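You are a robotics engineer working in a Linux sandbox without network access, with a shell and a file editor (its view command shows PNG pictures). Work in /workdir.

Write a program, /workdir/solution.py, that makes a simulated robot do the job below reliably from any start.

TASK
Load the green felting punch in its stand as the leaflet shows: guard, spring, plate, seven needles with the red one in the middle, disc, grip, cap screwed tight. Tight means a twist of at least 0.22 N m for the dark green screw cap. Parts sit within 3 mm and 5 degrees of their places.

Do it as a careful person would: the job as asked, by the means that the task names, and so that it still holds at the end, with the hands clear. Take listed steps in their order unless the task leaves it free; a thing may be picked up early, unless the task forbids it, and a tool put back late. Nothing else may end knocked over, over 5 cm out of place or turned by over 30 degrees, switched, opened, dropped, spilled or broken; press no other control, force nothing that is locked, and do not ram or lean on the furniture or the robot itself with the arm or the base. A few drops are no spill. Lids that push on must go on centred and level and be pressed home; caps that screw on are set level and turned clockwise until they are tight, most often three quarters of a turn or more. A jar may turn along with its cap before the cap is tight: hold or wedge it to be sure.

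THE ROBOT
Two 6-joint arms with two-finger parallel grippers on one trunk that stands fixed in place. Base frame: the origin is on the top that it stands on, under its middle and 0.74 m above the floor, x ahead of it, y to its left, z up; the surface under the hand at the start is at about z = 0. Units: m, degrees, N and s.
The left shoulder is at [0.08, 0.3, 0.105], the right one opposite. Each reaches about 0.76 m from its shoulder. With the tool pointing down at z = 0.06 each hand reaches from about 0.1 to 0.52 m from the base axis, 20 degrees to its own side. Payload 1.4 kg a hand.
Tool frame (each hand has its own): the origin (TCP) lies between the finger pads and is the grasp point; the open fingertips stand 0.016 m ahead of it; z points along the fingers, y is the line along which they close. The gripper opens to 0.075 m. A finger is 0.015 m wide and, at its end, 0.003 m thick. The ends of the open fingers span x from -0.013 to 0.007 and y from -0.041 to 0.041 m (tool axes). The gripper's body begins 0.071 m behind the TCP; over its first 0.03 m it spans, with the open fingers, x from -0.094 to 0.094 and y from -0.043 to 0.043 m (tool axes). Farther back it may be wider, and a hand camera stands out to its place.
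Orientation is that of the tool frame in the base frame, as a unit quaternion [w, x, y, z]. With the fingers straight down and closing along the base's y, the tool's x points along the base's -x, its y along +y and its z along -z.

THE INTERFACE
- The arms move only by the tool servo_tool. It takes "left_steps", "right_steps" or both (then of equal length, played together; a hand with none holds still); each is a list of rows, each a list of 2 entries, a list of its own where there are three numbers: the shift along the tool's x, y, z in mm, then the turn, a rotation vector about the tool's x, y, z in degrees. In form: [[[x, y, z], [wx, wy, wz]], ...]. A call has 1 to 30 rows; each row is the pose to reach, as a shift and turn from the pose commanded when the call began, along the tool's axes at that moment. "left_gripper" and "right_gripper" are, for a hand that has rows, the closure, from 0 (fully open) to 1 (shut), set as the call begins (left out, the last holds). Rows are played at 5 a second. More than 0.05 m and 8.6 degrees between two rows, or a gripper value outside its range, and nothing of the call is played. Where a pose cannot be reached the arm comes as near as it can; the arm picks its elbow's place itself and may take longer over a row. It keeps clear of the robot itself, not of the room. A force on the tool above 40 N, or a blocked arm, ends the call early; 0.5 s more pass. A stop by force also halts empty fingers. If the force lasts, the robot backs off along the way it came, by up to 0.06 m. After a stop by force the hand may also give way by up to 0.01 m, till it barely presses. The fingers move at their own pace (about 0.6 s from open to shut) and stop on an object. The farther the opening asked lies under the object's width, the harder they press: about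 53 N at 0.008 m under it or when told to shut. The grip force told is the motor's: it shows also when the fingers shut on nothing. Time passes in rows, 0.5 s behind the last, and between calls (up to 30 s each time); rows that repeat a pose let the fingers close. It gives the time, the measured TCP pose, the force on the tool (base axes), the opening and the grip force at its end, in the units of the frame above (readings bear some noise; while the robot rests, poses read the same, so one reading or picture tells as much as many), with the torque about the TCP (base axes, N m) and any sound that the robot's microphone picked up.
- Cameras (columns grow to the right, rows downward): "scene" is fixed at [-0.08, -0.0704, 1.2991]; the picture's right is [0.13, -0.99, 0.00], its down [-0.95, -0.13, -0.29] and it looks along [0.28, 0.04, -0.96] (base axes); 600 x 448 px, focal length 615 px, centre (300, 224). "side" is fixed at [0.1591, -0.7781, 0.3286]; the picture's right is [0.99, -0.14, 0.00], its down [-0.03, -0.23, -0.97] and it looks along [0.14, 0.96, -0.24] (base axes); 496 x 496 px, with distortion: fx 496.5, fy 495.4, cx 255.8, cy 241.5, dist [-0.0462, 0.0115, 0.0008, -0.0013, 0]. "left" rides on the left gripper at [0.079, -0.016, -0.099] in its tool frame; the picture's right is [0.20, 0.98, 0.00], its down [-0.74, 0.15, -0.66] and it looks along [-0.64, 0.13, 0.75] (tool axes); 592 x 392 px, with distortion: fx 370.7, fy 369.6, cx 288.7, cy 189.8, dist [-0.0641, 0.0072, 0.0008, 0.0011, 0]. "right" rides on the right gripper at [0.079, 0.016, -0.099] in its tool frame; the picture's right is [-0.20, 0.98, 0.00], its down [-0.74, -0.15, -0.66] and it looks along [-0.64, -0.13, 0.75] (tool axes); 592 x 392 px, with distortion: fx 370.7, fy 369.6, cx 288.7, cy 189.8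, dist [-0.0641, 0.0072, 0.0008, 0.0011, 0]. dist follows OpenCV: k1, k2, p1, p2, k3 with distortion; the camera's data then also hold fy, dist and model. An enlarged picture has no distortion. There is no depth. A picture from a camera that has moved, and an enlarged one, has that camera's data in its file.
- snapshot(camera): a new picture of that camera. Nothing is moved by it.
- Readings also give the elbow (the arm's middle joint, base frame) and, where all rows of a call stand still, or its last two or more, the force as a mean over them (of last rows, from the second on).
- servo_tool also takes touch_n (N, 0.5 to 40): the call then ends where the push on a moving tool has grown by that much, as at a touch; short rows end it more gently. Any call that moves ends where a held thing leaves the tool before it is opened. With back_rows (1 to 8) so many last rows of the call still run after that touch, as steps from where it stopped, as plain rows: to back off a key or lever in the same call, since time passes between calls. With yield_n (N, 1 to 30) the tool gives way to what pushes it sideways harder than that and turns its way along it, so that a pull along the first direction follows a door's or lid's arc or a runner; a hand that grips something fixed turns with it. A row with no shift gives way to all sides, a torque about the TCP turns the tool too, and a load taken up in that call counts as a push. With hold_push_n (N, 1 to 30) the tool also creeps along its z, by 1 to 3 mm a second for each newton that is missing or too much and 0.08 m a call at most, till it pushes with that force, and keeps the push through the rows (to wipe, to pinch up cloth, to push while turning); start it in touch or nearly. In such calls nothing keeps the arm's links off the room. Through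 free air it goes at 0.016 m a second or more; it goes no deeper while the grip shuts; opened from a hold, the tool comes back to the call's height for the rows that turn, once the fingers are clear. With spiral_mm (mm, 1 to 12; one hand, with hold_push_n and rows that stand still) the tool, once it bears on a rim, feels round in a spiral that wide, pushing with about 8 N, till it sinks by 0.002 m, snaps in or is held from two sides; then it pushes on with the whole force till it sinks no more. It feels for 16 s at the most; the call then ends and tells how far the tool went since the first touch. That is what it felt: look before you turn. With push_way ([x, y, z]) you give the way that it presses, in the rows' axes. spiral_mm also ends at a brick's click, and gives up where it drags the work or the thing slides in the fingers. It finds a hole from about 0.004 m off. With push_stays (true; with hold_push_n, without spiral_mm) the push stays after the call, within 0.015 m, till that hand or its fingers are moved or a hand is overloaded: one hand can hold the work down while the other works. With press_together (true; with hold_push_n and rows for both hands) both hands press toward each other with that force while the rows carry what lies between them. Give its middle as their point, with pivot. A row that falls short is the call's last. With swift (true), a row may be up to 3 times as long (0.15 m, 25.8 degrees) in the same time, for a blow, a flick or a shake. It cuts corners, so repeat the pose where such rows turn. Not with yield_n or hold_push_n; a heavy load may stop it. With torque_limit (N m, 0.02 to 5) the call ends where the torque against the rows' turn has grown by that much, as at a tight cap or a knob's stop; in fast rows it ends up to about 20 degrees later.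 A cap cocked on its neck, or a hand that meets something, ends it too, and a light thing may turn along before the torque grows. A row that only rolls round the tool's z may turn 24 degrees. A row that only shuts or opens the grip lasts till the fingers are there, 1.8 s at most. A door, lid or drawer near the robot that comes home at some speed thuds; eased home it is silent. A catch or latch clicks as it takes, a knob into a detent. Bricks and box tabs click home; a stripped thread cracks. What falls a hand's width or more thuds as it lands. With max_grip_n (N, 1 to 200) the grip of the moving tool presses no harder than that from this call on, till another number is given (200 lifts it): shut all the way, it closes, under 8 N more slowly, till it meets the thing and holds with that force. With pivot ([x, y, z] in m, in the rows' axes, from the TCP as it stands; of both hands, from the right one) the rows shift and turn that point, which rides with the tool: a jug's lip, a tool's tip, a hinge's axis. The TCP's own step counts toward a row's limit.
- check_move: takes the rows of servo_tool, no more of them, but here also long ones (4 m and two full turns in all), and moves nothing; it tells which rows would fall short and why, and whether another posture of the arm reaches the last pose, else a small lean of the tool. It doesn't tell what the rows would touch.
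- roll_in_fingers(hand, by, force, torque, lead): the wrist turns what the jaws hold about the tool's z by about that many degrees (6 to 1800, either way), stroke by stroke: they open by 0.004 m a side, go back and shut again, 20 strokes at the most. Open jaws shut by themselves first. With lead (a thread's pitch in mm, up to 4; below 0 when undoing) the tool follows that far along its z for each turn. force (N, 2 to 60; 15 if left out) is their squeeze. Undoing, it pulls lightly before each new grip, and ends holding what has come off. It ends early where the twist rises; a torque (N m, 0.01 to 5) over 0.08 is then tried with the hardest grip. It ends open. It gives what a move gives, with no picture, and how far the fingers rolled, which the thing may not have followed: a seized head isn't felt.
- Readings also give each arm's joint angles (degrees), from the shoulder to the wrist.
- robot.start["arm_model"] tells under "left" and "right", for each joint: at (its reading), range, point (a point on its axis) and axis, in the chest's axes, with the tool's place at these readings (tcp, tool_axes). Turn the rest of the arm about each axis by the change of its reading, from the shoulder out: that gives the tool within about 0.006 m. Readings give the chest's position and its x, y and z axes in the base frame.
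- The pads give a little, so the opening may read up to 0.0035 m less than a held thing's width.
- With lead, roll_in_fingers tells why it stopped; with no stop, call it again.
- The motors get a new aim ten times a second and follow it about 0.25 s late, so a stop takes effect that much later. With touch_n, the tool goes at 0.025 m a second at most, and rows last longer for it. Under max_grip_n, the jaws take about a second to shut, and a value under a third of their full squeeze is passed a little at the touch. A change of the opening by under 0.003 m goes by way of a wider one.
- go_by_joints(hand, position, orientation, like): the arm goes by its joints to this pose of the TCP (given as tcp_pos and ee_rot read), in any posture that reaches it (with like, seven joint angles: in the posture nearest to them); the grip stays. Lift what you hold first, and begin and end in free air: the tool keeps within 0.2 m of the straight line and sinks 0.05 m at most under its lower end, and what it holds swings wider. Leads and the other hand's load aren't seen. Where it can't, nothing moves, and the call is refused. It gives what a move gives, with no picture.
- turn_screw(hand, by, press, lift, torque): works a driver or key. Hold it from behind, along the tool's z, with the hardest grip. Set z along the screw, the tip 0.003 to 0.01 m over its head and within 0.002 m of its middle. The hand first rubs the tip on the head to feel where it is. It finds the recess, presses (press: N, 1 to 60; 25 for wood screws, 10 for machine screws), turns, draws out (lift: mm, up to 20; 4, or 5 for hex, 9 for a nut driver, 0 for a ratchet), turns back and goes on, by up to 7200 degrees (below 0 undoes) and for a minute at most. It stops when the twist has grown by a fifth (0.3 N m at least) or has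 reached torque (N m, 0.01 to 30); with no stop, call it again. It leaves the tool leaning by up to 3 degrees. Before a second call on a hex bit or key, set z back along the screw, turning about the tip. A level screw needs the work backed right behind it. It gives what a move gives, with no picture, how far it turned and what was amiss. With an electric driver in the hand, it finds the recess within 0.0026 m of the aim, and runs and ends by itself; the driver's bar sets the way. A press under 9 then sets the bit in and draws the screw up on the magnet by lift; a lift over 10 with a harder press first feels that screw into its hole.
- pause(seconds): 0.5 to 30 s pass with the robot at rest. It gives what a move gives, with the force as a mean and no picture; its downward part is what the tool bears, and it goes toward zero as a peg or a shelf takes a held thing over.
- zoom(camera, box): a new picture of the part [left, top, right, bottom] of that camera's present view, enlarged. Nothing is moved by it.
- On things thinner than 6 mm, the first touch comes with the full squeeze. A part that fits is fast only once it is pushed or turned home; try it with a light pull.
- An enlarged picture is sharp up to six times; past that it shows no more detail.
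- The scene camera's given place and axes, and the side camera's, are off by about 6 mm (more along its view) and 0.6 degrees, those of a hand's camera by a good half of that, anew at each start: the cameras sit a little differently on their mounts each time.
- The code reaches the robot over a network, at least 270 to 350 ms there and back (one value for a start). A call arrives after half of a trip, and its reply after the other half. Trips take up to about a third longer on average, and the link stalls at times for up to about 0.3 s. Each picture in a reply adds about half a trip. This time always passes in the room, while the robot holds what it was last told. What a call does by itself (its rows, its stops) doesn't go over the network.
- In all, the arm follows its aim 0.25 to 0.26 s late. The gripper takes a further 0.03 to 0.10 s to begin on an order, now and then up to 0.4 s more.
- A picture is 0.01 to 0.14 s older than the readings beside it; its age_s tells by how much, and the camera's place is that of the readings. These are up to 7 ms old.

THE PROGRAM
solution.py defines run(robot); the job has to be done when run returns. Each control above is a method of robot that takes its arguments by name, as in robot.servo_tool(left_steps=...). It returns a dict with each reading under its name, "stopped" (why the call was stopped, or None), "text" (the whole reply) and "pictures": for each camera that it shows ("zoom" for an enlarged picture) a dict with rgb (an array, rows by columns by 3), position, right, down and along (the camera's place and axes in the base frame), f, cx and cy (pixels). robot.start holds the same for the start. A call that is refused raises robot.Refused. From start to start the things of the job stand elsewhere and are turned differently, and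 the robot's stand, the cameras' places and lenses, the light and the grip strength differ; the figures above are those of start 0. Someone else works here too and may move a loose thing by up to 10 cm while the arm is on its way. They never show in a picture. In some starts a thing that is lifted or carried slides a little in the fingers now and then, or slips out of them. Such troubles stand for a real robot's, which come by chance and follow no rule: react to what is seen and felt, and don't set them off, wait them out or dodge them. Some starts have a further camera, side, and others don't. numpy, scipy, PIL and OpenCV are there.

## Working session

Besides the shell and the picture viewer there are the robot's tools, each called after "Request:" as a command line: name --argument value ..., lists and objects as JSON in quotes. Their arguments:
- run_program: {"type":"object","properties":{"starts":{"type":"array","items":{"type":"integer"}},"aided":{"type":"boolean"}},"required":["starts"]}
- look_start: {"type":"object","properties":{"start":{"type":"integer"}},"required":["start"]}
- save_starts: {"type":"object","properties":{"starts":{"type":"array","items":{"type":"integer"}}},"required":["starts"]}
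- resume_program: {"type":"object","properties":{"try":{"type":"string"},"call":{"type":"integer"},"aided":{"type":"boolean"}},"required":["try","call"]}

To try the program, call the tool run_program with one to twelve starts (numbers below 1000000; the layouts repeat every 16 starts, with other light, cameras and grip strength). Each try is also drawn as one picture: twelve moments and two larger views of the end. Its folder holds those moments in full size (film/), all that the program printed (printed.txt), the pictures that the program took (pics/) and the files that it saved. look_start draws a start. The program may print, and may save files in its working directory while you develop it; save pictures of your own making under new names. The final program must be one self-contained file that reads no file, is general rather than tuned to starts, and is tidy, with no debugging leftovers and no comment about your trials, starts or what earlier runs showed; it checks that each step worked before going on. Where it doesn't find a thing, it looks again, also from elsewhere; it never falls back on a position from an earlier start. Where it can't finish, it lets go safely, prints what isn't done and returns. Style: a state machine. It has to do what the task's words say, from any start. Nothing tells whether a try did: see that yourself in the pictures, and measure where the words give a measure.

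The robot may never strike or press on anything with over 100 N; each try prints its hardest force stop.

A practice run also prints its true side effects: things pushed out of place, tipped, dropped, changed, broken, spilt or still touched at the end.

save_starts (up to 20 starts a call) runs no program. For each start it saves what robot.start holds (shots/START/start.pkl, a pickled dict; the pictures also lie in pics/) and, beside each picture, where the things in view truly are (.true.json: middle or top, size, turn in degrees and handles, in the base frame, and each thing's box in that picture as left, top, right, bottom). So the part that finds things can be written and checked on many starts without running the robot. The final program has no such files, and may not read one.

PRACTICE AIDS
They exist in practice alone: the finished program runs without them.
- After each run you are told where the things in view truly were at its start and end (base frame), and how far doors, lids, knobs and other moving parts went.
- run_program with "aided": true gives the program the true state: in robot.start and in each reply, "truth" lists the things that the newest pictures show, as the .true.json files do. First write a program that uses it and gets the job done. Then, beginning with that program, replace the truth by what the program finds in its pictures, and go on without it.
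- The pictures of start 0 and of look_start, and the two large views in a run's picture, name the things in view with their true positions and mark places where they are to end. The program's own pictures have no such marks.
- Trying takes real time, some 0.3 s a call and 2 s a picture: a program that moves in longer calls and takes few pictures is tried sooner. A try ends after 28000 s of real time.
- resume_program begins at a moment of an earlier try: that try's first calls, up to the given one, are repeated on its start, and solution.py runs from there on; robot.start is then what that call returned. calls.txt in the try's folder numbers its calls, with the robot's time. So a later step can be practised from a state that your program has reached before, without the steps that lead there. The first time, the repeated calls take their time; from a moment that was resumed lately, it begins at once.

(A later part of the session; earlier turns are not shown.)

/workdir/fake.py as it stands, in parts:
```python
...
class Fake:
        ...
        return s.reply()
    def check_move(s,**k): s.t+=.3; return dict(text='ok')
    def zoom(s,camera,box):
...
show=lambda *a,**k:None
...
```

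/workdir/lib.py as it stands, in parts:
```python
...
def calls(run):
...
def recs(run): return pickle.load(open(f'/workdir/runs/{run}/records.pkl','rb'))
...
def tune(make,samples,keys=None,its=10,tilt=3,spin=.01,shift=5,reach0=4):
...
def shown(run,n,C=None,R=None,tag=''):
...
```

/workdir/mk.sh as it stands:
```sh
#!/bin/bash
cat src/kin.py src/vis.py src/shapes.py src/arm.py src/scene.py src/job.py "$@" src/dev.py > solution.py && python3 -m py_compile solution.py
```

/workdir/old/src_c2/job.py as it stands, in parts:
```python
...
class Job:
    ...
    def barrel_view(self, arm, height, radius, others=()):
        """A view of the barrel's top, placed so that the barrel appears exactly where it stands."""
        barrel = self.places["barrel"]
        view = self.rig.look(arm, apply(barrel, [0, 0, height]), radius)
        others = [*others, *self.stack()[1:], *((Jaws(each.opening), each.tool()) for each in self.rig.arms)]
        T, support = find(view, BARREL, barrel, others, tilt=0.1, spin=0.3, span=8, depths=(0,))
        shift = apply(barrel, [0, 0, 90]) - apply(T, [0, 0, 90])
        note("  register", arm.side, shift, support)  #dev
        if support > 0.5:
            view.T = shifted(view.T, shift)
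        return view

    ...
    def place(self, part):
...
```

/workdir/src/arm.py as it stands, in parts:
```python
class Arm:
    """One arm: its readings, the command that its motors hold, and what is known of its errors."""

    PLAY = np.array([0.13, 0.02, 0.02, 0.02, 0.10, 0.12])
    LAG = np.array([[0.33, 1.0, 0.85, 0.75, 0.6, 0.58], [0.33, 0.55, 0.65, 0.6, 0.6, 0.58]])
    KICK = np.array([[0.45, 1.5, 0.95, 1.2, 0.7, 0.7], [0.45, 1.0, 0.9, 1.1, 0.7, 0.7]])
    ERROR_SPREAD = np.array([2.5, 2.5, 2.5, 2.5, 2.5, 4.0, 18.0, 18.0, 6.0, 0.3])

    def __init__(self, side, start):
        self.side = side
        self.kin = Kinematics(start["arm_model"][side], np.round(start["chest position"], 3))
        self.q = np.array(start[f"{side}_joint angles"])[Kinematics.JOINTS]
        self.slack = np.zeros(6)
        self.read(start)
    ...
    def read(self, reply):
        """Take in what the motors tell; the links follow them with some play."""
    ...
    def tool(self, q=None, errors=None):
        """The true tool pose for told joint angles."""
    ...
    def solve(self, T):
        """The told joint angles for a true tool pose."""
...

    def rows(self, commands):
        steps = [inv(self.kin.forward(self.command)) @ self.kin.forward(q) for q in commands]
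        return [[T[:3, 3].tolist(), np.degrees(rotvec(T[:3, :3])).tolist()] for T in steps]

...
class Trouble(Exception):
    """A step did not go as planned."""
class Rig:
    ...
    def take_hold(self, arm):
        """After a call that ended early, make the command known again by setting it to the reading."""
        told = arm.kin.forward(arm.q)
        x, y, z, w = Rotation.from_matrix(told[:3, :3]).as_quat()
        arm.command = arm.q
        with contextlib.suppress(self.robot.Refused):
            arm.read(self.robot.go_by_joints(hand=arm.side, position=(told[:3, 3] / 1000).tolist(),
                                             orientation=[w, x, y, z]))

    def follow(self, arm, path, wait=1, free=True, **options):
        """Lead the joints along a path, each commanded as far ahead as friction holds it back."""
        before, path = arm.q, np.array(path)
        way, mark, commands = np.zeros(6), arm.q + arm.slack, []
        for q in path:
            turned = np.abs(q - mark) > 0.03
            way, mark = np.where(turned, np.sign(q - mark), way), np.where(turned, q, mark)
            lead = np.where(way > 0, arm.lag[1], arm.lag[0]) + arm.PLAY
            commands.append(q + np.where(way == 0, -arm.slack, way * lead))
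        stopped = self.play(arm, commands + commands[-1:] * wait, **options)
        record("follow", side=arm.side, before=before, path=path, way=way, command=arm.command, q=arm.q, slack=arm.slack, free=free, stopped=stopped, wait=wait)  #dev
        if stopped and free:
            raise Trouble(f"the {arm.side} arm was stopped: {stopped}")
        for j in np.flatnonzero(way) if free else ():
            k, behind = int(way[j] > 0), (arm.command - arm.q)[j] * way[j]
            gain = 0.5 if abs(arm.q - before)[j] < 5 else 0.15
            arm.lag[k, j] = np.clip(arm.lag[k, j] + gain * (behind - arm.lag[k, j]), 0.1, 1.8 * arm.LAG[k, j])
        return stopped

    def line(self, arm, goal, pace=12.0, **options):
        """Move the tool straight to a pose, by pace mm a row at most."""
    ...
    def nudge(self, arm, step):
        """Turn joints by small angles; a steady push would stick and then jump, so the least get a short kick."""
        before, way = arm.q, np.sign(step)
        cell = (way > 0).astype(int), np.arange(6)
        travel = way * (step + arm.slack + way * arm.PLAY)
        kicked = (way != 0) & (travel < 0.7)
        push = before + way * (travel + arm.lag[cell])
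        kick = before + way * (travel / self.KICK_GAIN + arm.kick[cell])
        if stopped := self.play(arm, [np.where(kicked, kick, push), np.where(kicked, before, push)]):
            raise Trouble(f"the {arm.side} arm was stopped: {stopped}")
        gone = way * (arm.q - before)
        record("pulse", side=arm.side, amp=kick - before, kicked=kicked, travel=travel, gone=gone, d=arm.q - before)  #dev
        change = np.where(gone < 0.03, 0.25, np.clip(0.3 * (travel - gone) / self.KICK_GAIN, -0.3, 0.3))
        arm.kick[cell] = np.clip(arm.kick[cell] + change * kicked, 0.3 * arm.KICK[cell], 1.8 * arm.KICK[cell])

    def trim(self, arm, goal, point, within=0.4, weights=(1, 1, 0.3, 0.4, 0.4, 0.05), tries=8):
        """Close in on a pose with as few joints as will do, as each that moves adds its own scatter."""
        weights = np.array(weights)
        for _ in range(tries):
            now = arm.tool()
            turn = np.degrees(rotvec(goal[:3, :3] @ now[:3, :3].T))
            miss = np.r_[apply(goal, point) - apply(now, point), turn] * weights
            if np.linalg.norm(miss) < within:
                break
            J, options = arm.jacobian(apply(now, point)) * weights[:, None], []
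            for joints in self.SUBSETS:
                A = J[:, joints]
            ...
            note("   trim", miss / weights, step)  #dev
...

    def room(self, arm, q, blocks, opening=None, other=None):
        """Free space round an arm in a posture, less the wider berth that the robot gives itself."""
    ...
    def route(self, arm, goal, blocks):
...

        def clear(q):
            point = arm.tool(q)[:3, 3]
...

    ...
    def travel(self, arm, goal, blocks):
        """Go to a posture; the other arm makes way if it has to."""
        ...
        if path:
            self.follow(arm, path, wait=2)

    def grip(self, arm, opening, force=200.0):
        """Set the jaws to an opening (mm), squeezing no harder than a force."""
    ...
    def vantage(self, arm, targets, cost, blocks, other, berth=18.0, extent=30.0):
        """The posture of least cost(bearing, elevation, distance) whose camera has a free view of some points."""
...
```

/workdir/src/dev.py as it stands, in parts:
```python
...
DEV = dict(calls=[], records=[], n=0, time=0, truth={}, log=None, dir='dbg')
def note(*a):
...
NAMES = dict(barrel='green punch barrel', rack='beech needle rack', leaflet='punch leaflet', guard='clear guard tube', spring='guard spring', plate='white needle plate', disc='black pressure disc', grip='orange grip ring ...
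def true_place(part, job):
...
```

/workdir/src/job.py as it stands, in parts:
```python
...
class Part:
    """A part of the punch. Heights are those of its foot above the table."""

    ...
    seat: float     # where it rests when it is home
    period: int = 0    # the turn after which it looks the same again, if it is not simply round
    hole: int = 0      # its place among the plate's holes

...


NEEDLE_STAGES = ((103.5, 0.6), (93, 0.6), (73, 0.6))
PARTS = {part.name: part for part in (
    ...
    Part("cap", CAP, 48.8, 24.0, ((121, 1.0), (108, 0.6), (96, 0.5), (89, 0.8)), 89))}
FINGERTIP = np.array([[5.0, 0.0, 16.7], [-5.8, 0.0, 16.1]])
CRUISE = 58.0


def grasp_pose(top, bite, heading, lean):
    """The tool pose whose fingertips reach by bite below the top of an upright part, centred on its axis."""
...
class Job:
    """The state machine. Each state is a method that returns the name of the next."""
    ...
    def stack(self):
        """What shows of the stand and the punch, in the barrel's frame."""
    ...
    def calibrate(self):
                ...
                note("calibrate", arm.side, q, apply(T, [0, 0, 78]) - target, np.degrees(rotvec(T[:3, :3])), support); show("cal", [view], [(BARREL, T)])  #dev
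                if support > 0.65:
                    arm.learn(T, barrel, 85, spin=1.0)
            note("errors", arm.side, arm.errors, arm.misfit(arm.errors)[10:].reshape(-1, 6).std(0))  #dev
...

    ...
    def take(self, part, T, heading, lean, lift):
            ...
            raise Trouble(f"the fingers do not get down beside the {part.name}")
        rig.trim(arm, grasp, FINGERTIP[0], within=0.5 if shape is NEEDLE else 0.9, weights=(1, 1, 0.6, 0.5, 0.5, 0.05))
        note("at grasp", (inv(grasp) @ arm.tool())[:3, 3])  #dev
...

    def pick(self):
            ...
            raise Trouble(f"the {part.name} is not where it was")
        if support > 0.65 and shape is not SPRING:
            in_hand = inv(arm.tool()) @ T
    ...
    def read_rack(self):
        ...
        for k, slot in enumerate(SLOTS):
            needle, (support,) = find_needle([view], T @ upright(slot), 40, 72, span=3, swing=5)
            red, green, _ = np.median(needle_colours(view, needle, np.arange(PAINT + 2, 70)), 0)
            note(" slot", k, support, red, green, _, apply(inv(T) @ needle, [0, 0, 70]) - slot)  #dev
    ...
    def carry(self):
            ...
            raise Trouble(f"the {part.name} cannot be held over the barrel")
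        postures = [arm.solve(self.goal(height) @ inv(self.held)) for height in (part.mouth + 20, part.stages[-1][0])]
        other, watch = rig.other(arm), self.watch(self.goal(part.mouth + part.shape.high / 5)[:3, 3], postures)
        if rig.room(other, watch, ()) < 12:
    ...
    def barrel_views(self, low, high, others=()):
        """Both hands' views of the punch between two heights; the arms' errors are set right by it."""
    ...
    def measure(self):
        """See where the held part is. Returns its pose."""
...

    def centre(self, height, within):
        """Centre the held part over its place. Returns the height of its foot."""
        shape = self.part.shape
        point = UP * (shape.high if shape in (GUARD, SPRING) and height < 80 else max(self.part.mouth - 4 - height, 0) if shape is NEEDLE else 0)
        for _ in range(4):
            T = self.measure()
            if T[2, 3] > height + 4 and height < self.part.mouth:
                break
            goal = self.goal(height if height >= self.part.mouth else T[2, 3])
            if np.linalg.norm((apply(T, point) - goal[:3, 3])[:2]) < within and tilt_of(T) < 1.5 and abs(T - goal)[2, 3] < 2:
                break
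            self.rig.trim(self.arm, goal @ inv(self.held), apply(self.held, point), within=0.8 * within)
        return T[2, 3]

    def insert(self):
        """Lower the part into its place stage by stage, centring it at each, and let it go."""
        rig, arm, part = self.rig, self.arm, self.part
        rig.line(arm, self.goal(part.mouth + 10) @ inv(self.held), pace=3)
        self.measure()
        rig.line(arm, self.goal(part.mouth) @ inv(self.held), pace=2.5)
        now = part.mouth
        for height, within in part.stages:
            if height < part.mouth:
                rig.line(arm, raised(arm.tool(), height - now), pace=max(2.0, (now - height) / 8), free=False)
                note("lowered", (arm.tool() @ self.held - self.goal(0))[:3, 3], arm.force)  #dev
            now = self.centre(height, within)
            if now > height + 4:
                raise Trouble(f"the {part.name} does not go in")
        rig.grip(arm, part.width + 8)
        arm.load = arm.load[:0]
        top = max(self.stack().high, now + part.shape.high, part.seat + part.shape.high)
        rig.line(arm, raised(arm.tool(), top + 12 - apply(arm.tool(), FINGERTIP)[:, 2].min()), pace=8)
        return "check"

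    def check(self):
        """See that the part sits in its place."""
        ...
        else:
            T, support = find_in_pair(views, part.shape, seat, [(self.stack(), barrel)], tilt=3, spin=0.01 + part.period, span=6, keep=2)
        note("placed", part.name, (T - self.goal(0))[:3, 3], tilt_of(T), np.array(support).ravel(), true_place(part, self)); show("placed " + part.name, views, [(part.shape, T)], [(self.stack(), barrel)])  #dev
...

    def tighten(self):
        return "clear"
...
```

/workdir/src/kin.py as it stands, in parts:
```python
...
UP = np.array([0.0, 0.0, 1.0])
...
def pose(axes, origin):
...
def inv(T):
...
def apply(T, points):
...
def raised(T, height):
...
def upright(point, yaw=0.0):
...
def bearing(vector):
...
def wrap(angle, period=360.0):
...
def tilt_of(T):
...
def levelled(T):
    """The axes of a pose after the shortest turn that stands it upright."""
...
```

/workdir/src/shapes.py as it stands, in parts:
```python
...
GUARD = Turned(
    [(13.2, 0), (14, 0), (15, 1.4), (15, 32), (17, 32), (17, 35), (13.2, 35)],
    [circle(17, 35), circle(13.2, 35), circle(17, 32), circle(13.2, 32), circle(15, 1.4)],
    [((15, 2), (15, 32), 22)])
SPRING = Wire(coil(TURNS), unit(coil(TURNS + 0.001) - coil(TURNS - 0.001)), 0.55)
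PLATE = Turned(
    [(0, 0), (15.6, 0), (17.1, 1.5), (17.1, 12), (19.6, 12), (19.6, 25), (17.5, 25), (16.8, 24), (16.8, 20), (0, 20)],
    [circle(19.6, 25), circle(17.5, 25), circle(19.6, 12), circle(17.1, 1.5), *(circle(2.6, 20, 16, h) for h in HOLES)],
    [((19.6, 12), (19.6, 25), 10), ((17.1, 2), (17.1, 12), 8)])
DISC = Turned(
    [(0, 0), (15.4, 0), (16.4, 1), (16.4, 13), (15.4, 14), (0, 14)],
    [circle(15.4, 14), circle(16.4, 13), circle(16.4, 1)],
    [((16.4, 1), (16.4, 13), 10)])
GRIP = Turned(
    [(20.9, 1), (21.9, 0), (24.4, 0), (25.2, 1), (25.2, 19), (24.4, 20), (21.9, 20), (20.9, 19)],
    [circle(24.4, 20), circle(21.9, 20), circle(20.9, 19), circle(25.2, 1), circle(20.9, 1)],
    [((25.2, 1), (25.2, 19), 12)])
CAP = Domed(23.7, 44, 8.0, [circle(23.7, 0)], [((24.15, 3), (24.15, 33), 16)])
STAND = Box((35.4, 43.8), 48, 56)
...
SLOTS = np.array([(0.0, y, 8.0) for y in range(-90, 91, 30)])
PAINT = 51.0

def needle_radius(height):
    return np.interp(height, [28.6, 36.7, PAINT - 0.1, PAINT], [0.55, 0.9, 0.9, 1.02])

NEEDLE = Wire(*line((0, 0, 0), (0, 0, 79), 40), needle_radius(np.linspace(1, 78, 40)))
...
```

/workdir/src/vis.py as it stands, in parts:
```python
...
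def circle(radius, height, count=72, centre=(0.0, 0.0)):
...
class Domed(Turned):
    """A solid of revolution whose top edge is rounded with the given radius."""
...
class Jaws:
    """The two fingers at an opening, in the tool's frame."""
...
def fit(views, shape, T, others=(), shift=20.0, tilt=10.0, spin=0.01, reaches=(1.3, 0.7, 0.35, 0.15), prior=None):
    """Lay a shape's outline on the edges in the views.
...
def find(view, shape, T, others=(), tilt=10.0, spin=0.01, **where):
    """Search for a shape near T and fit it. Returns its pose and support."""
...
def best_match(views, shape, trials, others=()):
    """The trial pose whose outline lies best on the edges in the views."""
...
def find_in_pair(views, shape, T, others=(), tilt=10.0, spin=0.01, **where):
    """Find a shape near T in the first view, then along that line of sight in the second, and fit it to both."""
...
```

View /workdir/v/a.png

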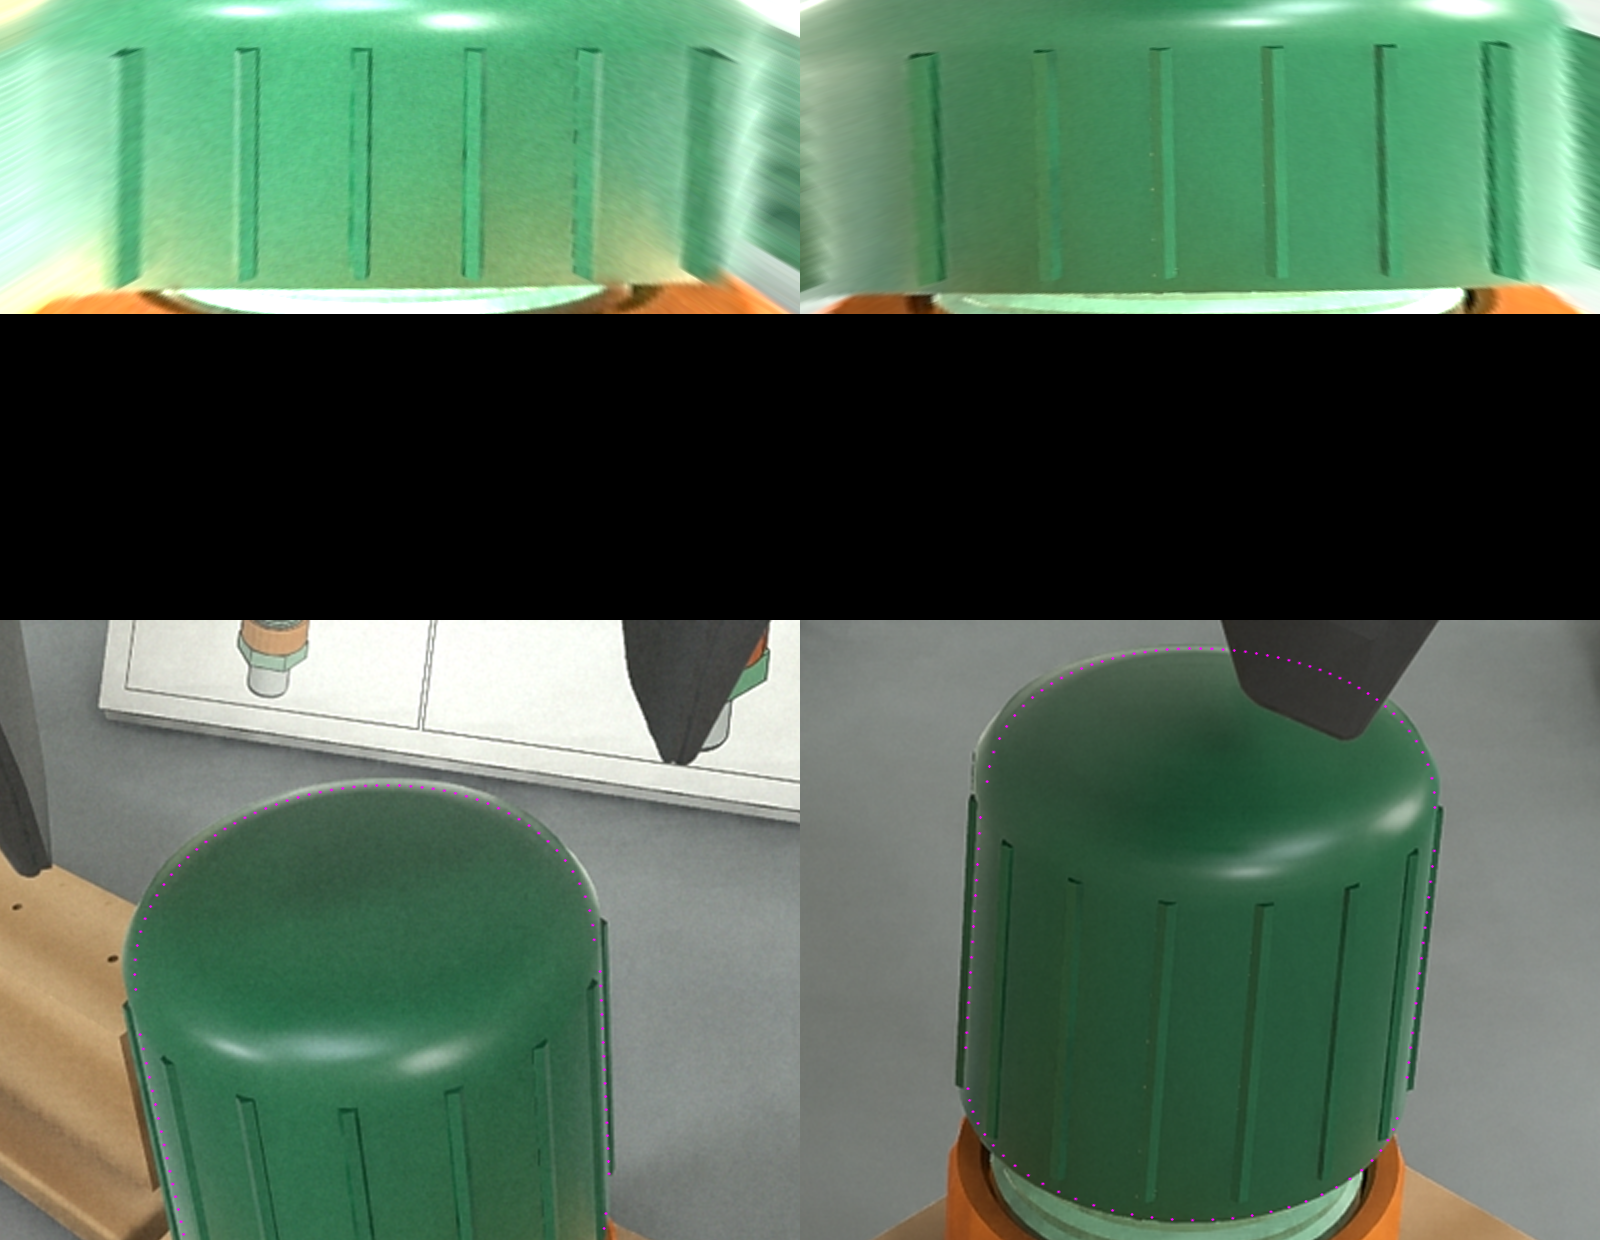

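```bash
cd /workdir && cat > a19.py <<'E'
from lib import *
def make(r=24.5,r0=24.3,h=44.,rd=7.5,rr=25.2,w=2.0):
    ribs=[line(apply(upright([0,0,0],a+d),[x,0,3]),apply(upright([0,0,0],a+d),[x,0,35.5]),6) for a in np.arange(16)*22.5 for x,d in ((rr,0),(r,w),(r,-w))]
    return Domed(r,h,rd,[circle(r0,0,120),*ribs],[((r,2),(r,36),12)])
run='012_start0'; C=calls(run)[1]; R=recs(run); sh=make()
vs,P=shown(run,998,C,R); T0=upright([265,-80,89])
T=best_match(vs,sh,[T0@upright([0,0,0],a) for a in np.arange(-11,11.5,.5)]); T,s=fit(vs,sh,T,tilt=.01,spin=5,reaches=(.35,.15)); print(T[:3,3],bearing(T[:2,0]),s)
S=[[v,T,[]] for v in vs]
sh=tune(make,S,shift=.001,tilt=.001,reach0=2.5)
for n in (941,944,955,991,994,998):
    vs,P=shown(run,n,C,R); g=pose(levelled(P[0]),P[0][:3,3])
    T,s=find_in_pair(vs,sh,g,[],tilt=3,spin=20,span=8,keep=3,spins=np.arange(0,22.5,2.8))
    tr=[t for t in C[n][2]['truth'] if 'cap' in t['name']][0]
    print(n,T[:3,3],np.degrees(T[:2,2]),apply(T,[0,0,22]),round(wrap(bearing(T[:2,0])-tr['yaw'],22.5),1),np.array(s),tr['centre'],tr['tilt'])
vs,P=shown(run,927,C,R); T,s=find(vs[0],sh,P[0],tilt=.5,spin=20,spins=np.arange(0,22.5,2.8)); print(T[:3,3]-[318,-260,0],tilt_of(T),s,wrap(bearing(T[:2,0])+25,22.5))
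E
python3 a19.py
```

```text
[265.13 -79.68  89.18] 10.848303211217218 [0.8086528182029724, 0.5803834199905396]
{'r': 24.49, 'r0': 24.28, 'h': 43.6, 'rd': 6.63, 'rr': 25.22, 'w': 2.26} 2 [0.61 0.7  0.79]
941 [265.04 -76.76 126.07] [0.73 1.02] [265.33 -76.37 148.06] 0.6 [0.72 0.62] [0.265, -0.078, 0.148] 1
944 [265.66 -80.68 120.49] [-0.65 -2.28] [265.41 -81.56 142.47] 0.3 [0.73 0.64] [0.265, -0.083, 0.142] 3
955 [264.67 -80.41 107.14] [-0.39 -2.92] [264.52 -81.53 129.11] -0.2 [0.76 0.61] [0.265, -0.083, 0.129] 3
991 [265.11 -79.81  95.  ] [-0.32 -2.71] [264.99 -80.85 116.98] -0.1 [0.79 0.42] [0.265, -0.082, 0.117] 3
994 [265.33 -79.6   90.04] [-0.73 -3.21] [265.04 -80.83 112.  ] -0.1 [0.77 0.53] [0.265, -0.082, 0.112] 4
998 [265.01 -79.68  89.16] [0.54 0.14] [265.21 -79.63 111.16] 0.0 [0.82 0.64] [0.265, -0.08, 0.111] 0
[-2.74 -0.96 -1.35] 0.1188445322864267 0.8505849838256836 -0.44432520494507344
```

```bash
cd /workdir && python3 - <<'E'
def sub(f,*pairs):
    s=open(f).read()
    for a,b in pairs:
        assert a in s,(f,a); s=s.replace(a,b)
    open(f,'w').write(s)
open('ed.py','w').write('''def sub(f,*pairs):
    s=open(f).read()
    for a,b in pairs:
        assert a in s,(f,a); s=s.replace(a,b)
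    open(f,'w').write(s)
def between(f,a,b,new):
    s=open(f).read(); i=s.index(a); j=s.index(b,i+1) if b else len(s); open(f,'w').write(s[:i]+new+s[j:])
''')
from ed import *
sub('src/shapes.py',("CAP = Domed(23.7, 44, 8.0, [circle(23.7, 0)], [((24.15, 3), (24.15, 33), 16)])",
'''RIBS = [line(*apply(upright([0, 0, 0], turn + aside), [(radius, 0, 3), (radius, 0, 35.5)]), 5)
        for turn in np.arange(16) * 22.5 for radius, aside in ((24.5, -2.25), (25.2, 0), (24.5, 2.25))]
CAP = Domed(24.5, 43.7, 6.7, [circle(24.3, 0, 120), *RIBS], [((24.5, 2), (24.5, 36), 12)])'''),
("PAINT = 51.0","PAINT = 59.0"),("[28.6, 36.7, PAINT","[36.6, 44.7, PAINT"))
sub('src/arm.py',("LAG = np.array([[0.33, 1.0, 0.85, 0.75, 0.6, 0.58], [0.33, 0.55, 0.65, 0.6, 0.6, 0.58]])","LAG = np.array([[0.33, 0.95, 1.05, 0.8, 0.6, 0.56], [0.33, 0.72, 0.65, 0.7, 0.6, 0.56]])"),
("KICK = np.array([[0.45, 1.5, 0.95, 1.2, 0.7, 0.7], [0.45, 1.0, 0.9, 1.1, 0.7, 0.7]])","KICK = np.array([[0.45, 1.3, 1.1, 1.1, 0.7, 0.7], [0.45, 1.0, 0.8, 1.0, 0.7, 0.7]])"),
('''    def rows(self, commands):''','''    def strain(self, q):
        """How much each joint's friction grows with the load on it."""
        return np.array([1, max(1 + 0.018 * q[1], 0.35), 1, 1, 1, 1])

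    def rows(self, commands):'''),
("lead = np.where(way > 0, arm.lag[1], arm.lag[0]) + arm.PLAY","lead = np.where(way > 0, arm.lag[1], arm.lag[0]) * arm.strain(q) + arm.PLAY"),
('''        for j in np.flatnonzero(way) if free else ():
            k, behind = int(way[j] > 0), (arm.command - arm.q)[j] * way[j]
            gain = 0.5 if abs(arm.q - before)[j] < 5 else 0.15
            arm.lag[k, j] = np.clip(arm.lag[k, j] + gain * (behind - arm.lag[k, j]), 0.1, 1.8 * arm.LAG[k, j])
''','''        cell = (way > 0).astype(int), np.arange(6)
        behind = np.clip(way * (arm.command - arm.q) / arm.strain(arm.q), 0.4 * arm.LAG[cell], 1.7 * arm.LAG[cell])
        arm.lag[cell] += 0.25 * (behind - arm.lag[cell]) * (way * (arm.q - before) > 0.6) * free
'''),
("push = before + way * (travel + arm.lag[cell])","push = before + way * (travel + arm.lag[cell] * arm.strain(before))"),
("self.KICK_GAIN + arm.kick[cell])\n","self.KICK_GAIN + arm.kick[cell] * arm.strain(before))\n"),
('"""After a call that ended early, make the command known again by setting it to the reading."""','"""Set the command to the reading: rows count from it, and it is lost after a stop and drifts with use."""'),
("            self.follow(arm, path, wait=2)\n","            self.follow(arm, path, wait=2)\n            self.take_hold(arm)\n"),
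("within=0.4, weights=(1, 1, 0.3, 0.4, 0.4, 0.05), tries=8):","within=0.4, tries=7):"),
("        weights = np.array(weights)\n","        weights = np.array([1, 1, 0.2, 0.35, 0.35, 0.05])\n"),
("            if np.linalg.norm(miss) < within:\n","            if np.linalg.norm(miss[:2]) < within and np.linalg.norm(miss[2:]) < max(within / 2, 0.45):\n"),
)
between('src/job.py','NEEDLE_STAGES =','FINGERTIP =','''NEEDLE_STAGES = ((104, 0.9), (91, 1.2), (70, 1.5))
PARTS = {part.name: part for part in (
    Part("guard", GUARD, 34.0, 5.0, ((96, 1.0), (84, 1.4), (63, 0.4)), 20),
    Part("spring", SPRING, 32.6, 8.0, ((96, 0.8), (78, 0.9)), 55, period=360),
    Part("plate", PLATE, 39.2, 10.0, ((96, 0.6), (80.5, 1.0)), 80, period=60),
    Part("red needle", NEEDLE, 2.0, 12.0, NEEDLE_STAGES, 23),
    *(Part(f"needle {hole}", NEEDLE, 2.0, 12.0, NEEDLE_STAGES, 23, hole=hole) for hole in range(1, 7)),
    Part("disc", DISC, 32.8, 8.0, ((108.5, 0.45), (102.5, 0.6)), 102),
    Part("grip", GRIP, 50.4, 13.0, ((120, 1.0), (96, 0.5), (84, 1.0), (61, 1.2)), 60),
    Part("cap", CAP, 49.0, 24.0, ((121, 1.2), (108, 0.8), (96, 0.7), (89, 1.0)), 89, period=22.5))}
''')
between('src/job.py','    def centre(','    def check(','''    def centre(self, height, within):
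        """Centre the held part over its place. Returns the height of its foot."""
        arm, part = self.arm, self.part
        T = arm.tool() @ self.held if height == part.mouth else self.measure()
        point = UP * min(part.mouth - height, part.shape.high) * (part.shape in (GUARD, SPRING, NEEDLE))
        for attempt in range(4):
            goal = self.goal(height if height == part.mouth else T[2, 3])
            centred = np.linalg.norm((apply(T, point) - goal[:3, 3])[:2]) < within and tilt_of(T) < 2
            if centred and attempt if height == part.mouth else centred or T[2, 3] > height + 5:
                break
            self.rig.trim(arm, goal @ inv(self.held), apply(self.held, point), within=0.8 * within)
            T = self.measure()
        return T[2, 3]

    def insert(self):
        """Lower the part into its place stage by stage, centring it at each, and let it go."""
        rig, arm, part = self.rig, self.arm, self.part
        self.measure()
        rig.line(arm, self.goal(part.mouth + 0.5) @ inv(self.held), pace=3)
        now = part.mouth
        for height, within in part.stages:
            if height < part.mouth:
                rig.line(arm, raised(arm.tool(), height - now), pace=max(2.0, (now - height) / 8), free=False)
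                note("lowered", (arm.tool() @ self.held - self.goal(0))[:3, 3], arm.force)  #dev
            now = self.centre(height, within)
            if now > height + 5:
                raise Trouble(f"the {part.name} does not go in")
        rig.grip(arm, part.width + 8)
        arm.load = arm.load[:0]
        top = max(self.stack().high, now + part.shape.high, part.seat + part.shape.high)
        rig.line(arm, raised(arm.tool(), top + 12 - apply(arm.tool(), FINGERTIP)[:, 2].min()), pace=8)
        return "check"

''')
sub('src/job.py',("period: int = 0 ","period: float = 0 "),("for height in (part.mouth + 20, part.stages[-1][0])]\n        other, watch","for height in (part.mouth + 17, part.stages[-1][0])]\n        other, watch"),
("within=0.5 if shape is NEEDLE else 0.9, weights=(1, 1, 0.6, 0.5, 0.5, 0.05))","within=0.7 if shape is NEEDLE else 1.0)"),
("if support > 0.65:\n                    arm.learn","if support > 0.5:\n                    arm.learn"),("if support > 0.65 and shape","if support > 0.55 and shape"),
("40, 72, span=3","40, 75, span=3"),("np.arange(PAINT + 2, 70)","np.arange(PAINT + 2, 75)"),
("T, support = find_in_pair(views, part.shape, seat, [(self.stack(), barrel)], tilt=3, spin=0.01 + part.period, span=6, keep=2)","T, support = find_in_pair(views, part.shape, seat, [(self.stack(), barrel)], tilt=3, spin=0.01 + part.period, span=6, keep=2, spins=(-6, -3, 0, 3, 6) if part.period else (0,))"),
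)
between('src/job.py','    def tighten(','    def clear(','''    def plan_strokes(self, top):
        """The arm, lean and headings of the best clockwise stroke round the cap."""
        rig, options, blocks = self.rig, [], self.blocks("barrel")
        for arm, lean in itertools.product(rig.arms, range(0, 31, 5)):
            other, stroke = rig.other(arm), []
            bulk, radial = rig.bulk(other, other.rest), bearing(top[:2] - arm.kin.base)
            for heading in radial + np.arange(90, -91, -10):
                postures = [arm.solve(grasp_pose(top, bite, heading, lean)) for bite in (CAP_BITE + 5, -18)]
                free = min(rig.room(arm, q, blocks, 65, bulk) for q in postures) > 15
                stroke = [*stroke[-10:], heading] if free else []
                if stroke:
                    options.append((len(stroke) - lean / 10 - abs(np.mean(stroke) - radial) / 100, arm, lean, stroke))
        return max(options, key=lambda option: option[0])[1:]

    def tighten(self):
        rig, barrel = self.rig, self.places["barrel"]
        cap = barrel @ self.fitted.pop("cap")
        top = apply(cap, [0, 0, CAP.high])
        arm, lean, headings = self.plan_strokes(top)
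        note("strokes", arm.side, lean, headings[0], headings[-1], EXP)
        self.arm, other = arm, rig.other(arm)
        postures = [arm.solve(grasp_pose(top, bite, heading, lean)) for bite in (-15, CAP_BITE) for heading in headings[::2]]
        watch = rig.vantage(other, [top - UP * 35], lambda b, e, d: abs(e - 30) / 12 + d / 80, self.blocks(), np.vstack([rig.bulk(arm, q) for q in postures]))
        rig.travel(other, watch, self.blocks())
        rig.grip(arm, 65)
        rig.travel(arm, postures[0], self.blocks())
        def look():
            views = self.barrel_views(65, 135, [(CAP, cap)])
            T, support = find_in_pair(views, CAP, cap, [(self.stack(), barrel), (Jaws(arm.opening), arm.tool())], tilt=3, spin=22.5, span=4, keep=2, spins=np.arange(0, 22.5, 2.8))
            note("cap", (T - barrel)[:3, 3], tilt_of(T), wrap(bearing(T[:2, 0]), 22.5), np.array(support), true_place(PARTS["cap"], self), [(t["yaw"], t["tilt"]) for t in DEV["last"]["truth"] if t["name"] in (NAMES["cap"], NAMES["barrel"])]); show("cap", views, [(CAP, T)])
            return T
        cap = look()
        for stroke in range(7):
            top = np.r_[barrel[:2, 3], cap[2, 3] + CAP.high]
            grasp = grasp_pose(top, CAP_BITE, headings[0], lean)
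            if not stroke: rig.line(arm, grasp, pace=5)
            rig.take_hold(arm)
            rig.trim(arm, grasp, np.zeros(3), within=0.8)
            rig.grip(arm, 0, force=EXP["force"])
            path = [arm.solve(grasp_pose(top - UP * (EXP["press"] + (headings[0] - h) / 120), CAP_BITE, h, lean)) for h in np.arange(headings[0], headings[-1] - 1, -4)]
            for k in range(1, len(path), EXP["rows"]):
                stopped = rig.follow(arm, path[k:k + EXP["rows"]], free=False, **EXP["opt"])
                note(" turned", round(headings[0] - bearing(arm.tool()[:2, 1]) + 90, 1), "at", apply(arm.tool() @ inv(grasp), top) - top, "lead", arm.command - arm.q, "F", arm.force, "M", arm.moment, DEV["last"].get(arm.side + "_grasp_force"))
                if stopped: break
            rig.grip(arm, 65)
            cap = look()
            now = bearing(arm.tool()[:2, 1]) - 90
            rig.follow(arm, [arm.solve(grasp_pose(top, CAP_BITE, h, lean)) for h in np.linspace(headings[0] + wrap(now - headings[0]), headings[0], 16)])
            cap = look()
        rig.line(arm, raised(arm.tool(), CAP_BITE + 15))
        self.fitted["cap"] = inv(barrel) @ cap
        return "clear"

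''')
sub('src/job.py',("CRUISE = 58.0\n","CRUISE = 58.0\nCAP_BITE = 24.0\n"))
E
cat > exp/e8.py <<'E'
import os
for n in list(PARTS):
    if n not in ("cap",): PARTS[n] = PARTS[n]
_st = int(os.getcwd().split('start')[-1]) if 'start' in os.getcwd() else 11
EXP = {11: dict(force=12, press=1.5, rows=5, opt={}), 12: dict(force=8, press=1.5, rows=5, opt={}), 13: dict(force=20, press=1.5, rows=5, opt={}),
       14: dict(force=15, press=1.5, rows=26, opt=dict(torque_limit=0.3)), 15: dict(force=15, press=0, rows=26, opt={}), 19: dict(force=40, press=3, rows=5, opt={})}[_st]
Job.part = property(lambda self: None if "cap" in self.fitted else PARTS["cap"])
E
sed -i 's/    def check_move/    def go_by_joints(s,**k): s.t+=1; return s.reply()\n    def check_move/' fake.py
./mk.sh exp/e8.py && for s in 11 13 15; do python3 fake.py $s; grep strokes /tmp/fake/notes.txt; done
```

```text
11 202 296 5 cap 5.01 R(90,5) []
[94] strokes right 5 97.02 -2.98 {'force': 12, 'press': 1.5, 'rows': 5, 'opt': {}}
[94] strokes right 5 110.14 10.14 {'force': 12, 'press': 1.5, 'rows': 5, 'opt': {}}
15 202 296 5 cap 0.12 R(70,20) []
[94] strokes right 5 97.02 -2.98 {'force': 12, 'press': 1.5, 'rows': 5, 'opt': {}}
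Traceback (most recent call last):
  File "/workdir/fake.py", line 38, in <module>
    try: run(f)
         ~~~^^^
  File "/workdir/solution.py", line 1530, in run
    try: _run(Recorder(robot))
         ~~~~^^^^^^^^^^^^^^^^^
  File "/workdir/solution.py", line 1458, in run
    job.state = getattr(job, job.state)()
                ~~~~~~~~~~~~~~~~~~~~~~~^^
  File "/workdir/solution.py", line 1425, in tighten
    cap = look()
  File "/workdir/solution.py", line 1423, in look
    note("cap", (T - barrel)[:3, 3], tilt_of(T), wrap(bearing(T[:2, 0]), 22.5), np.array(support), true_place(PARTS["cap"], self), [(t["yaw"], t["tilt"]) for t in DEV["last"]["truth"] if t["name"] in (NAMES["cap"], NAMES["barrel"])]); show("cap", views, [(CAP, T)])
                                                                                                                                               ~^^^^^^^^
KeyError: 'tilt'
```

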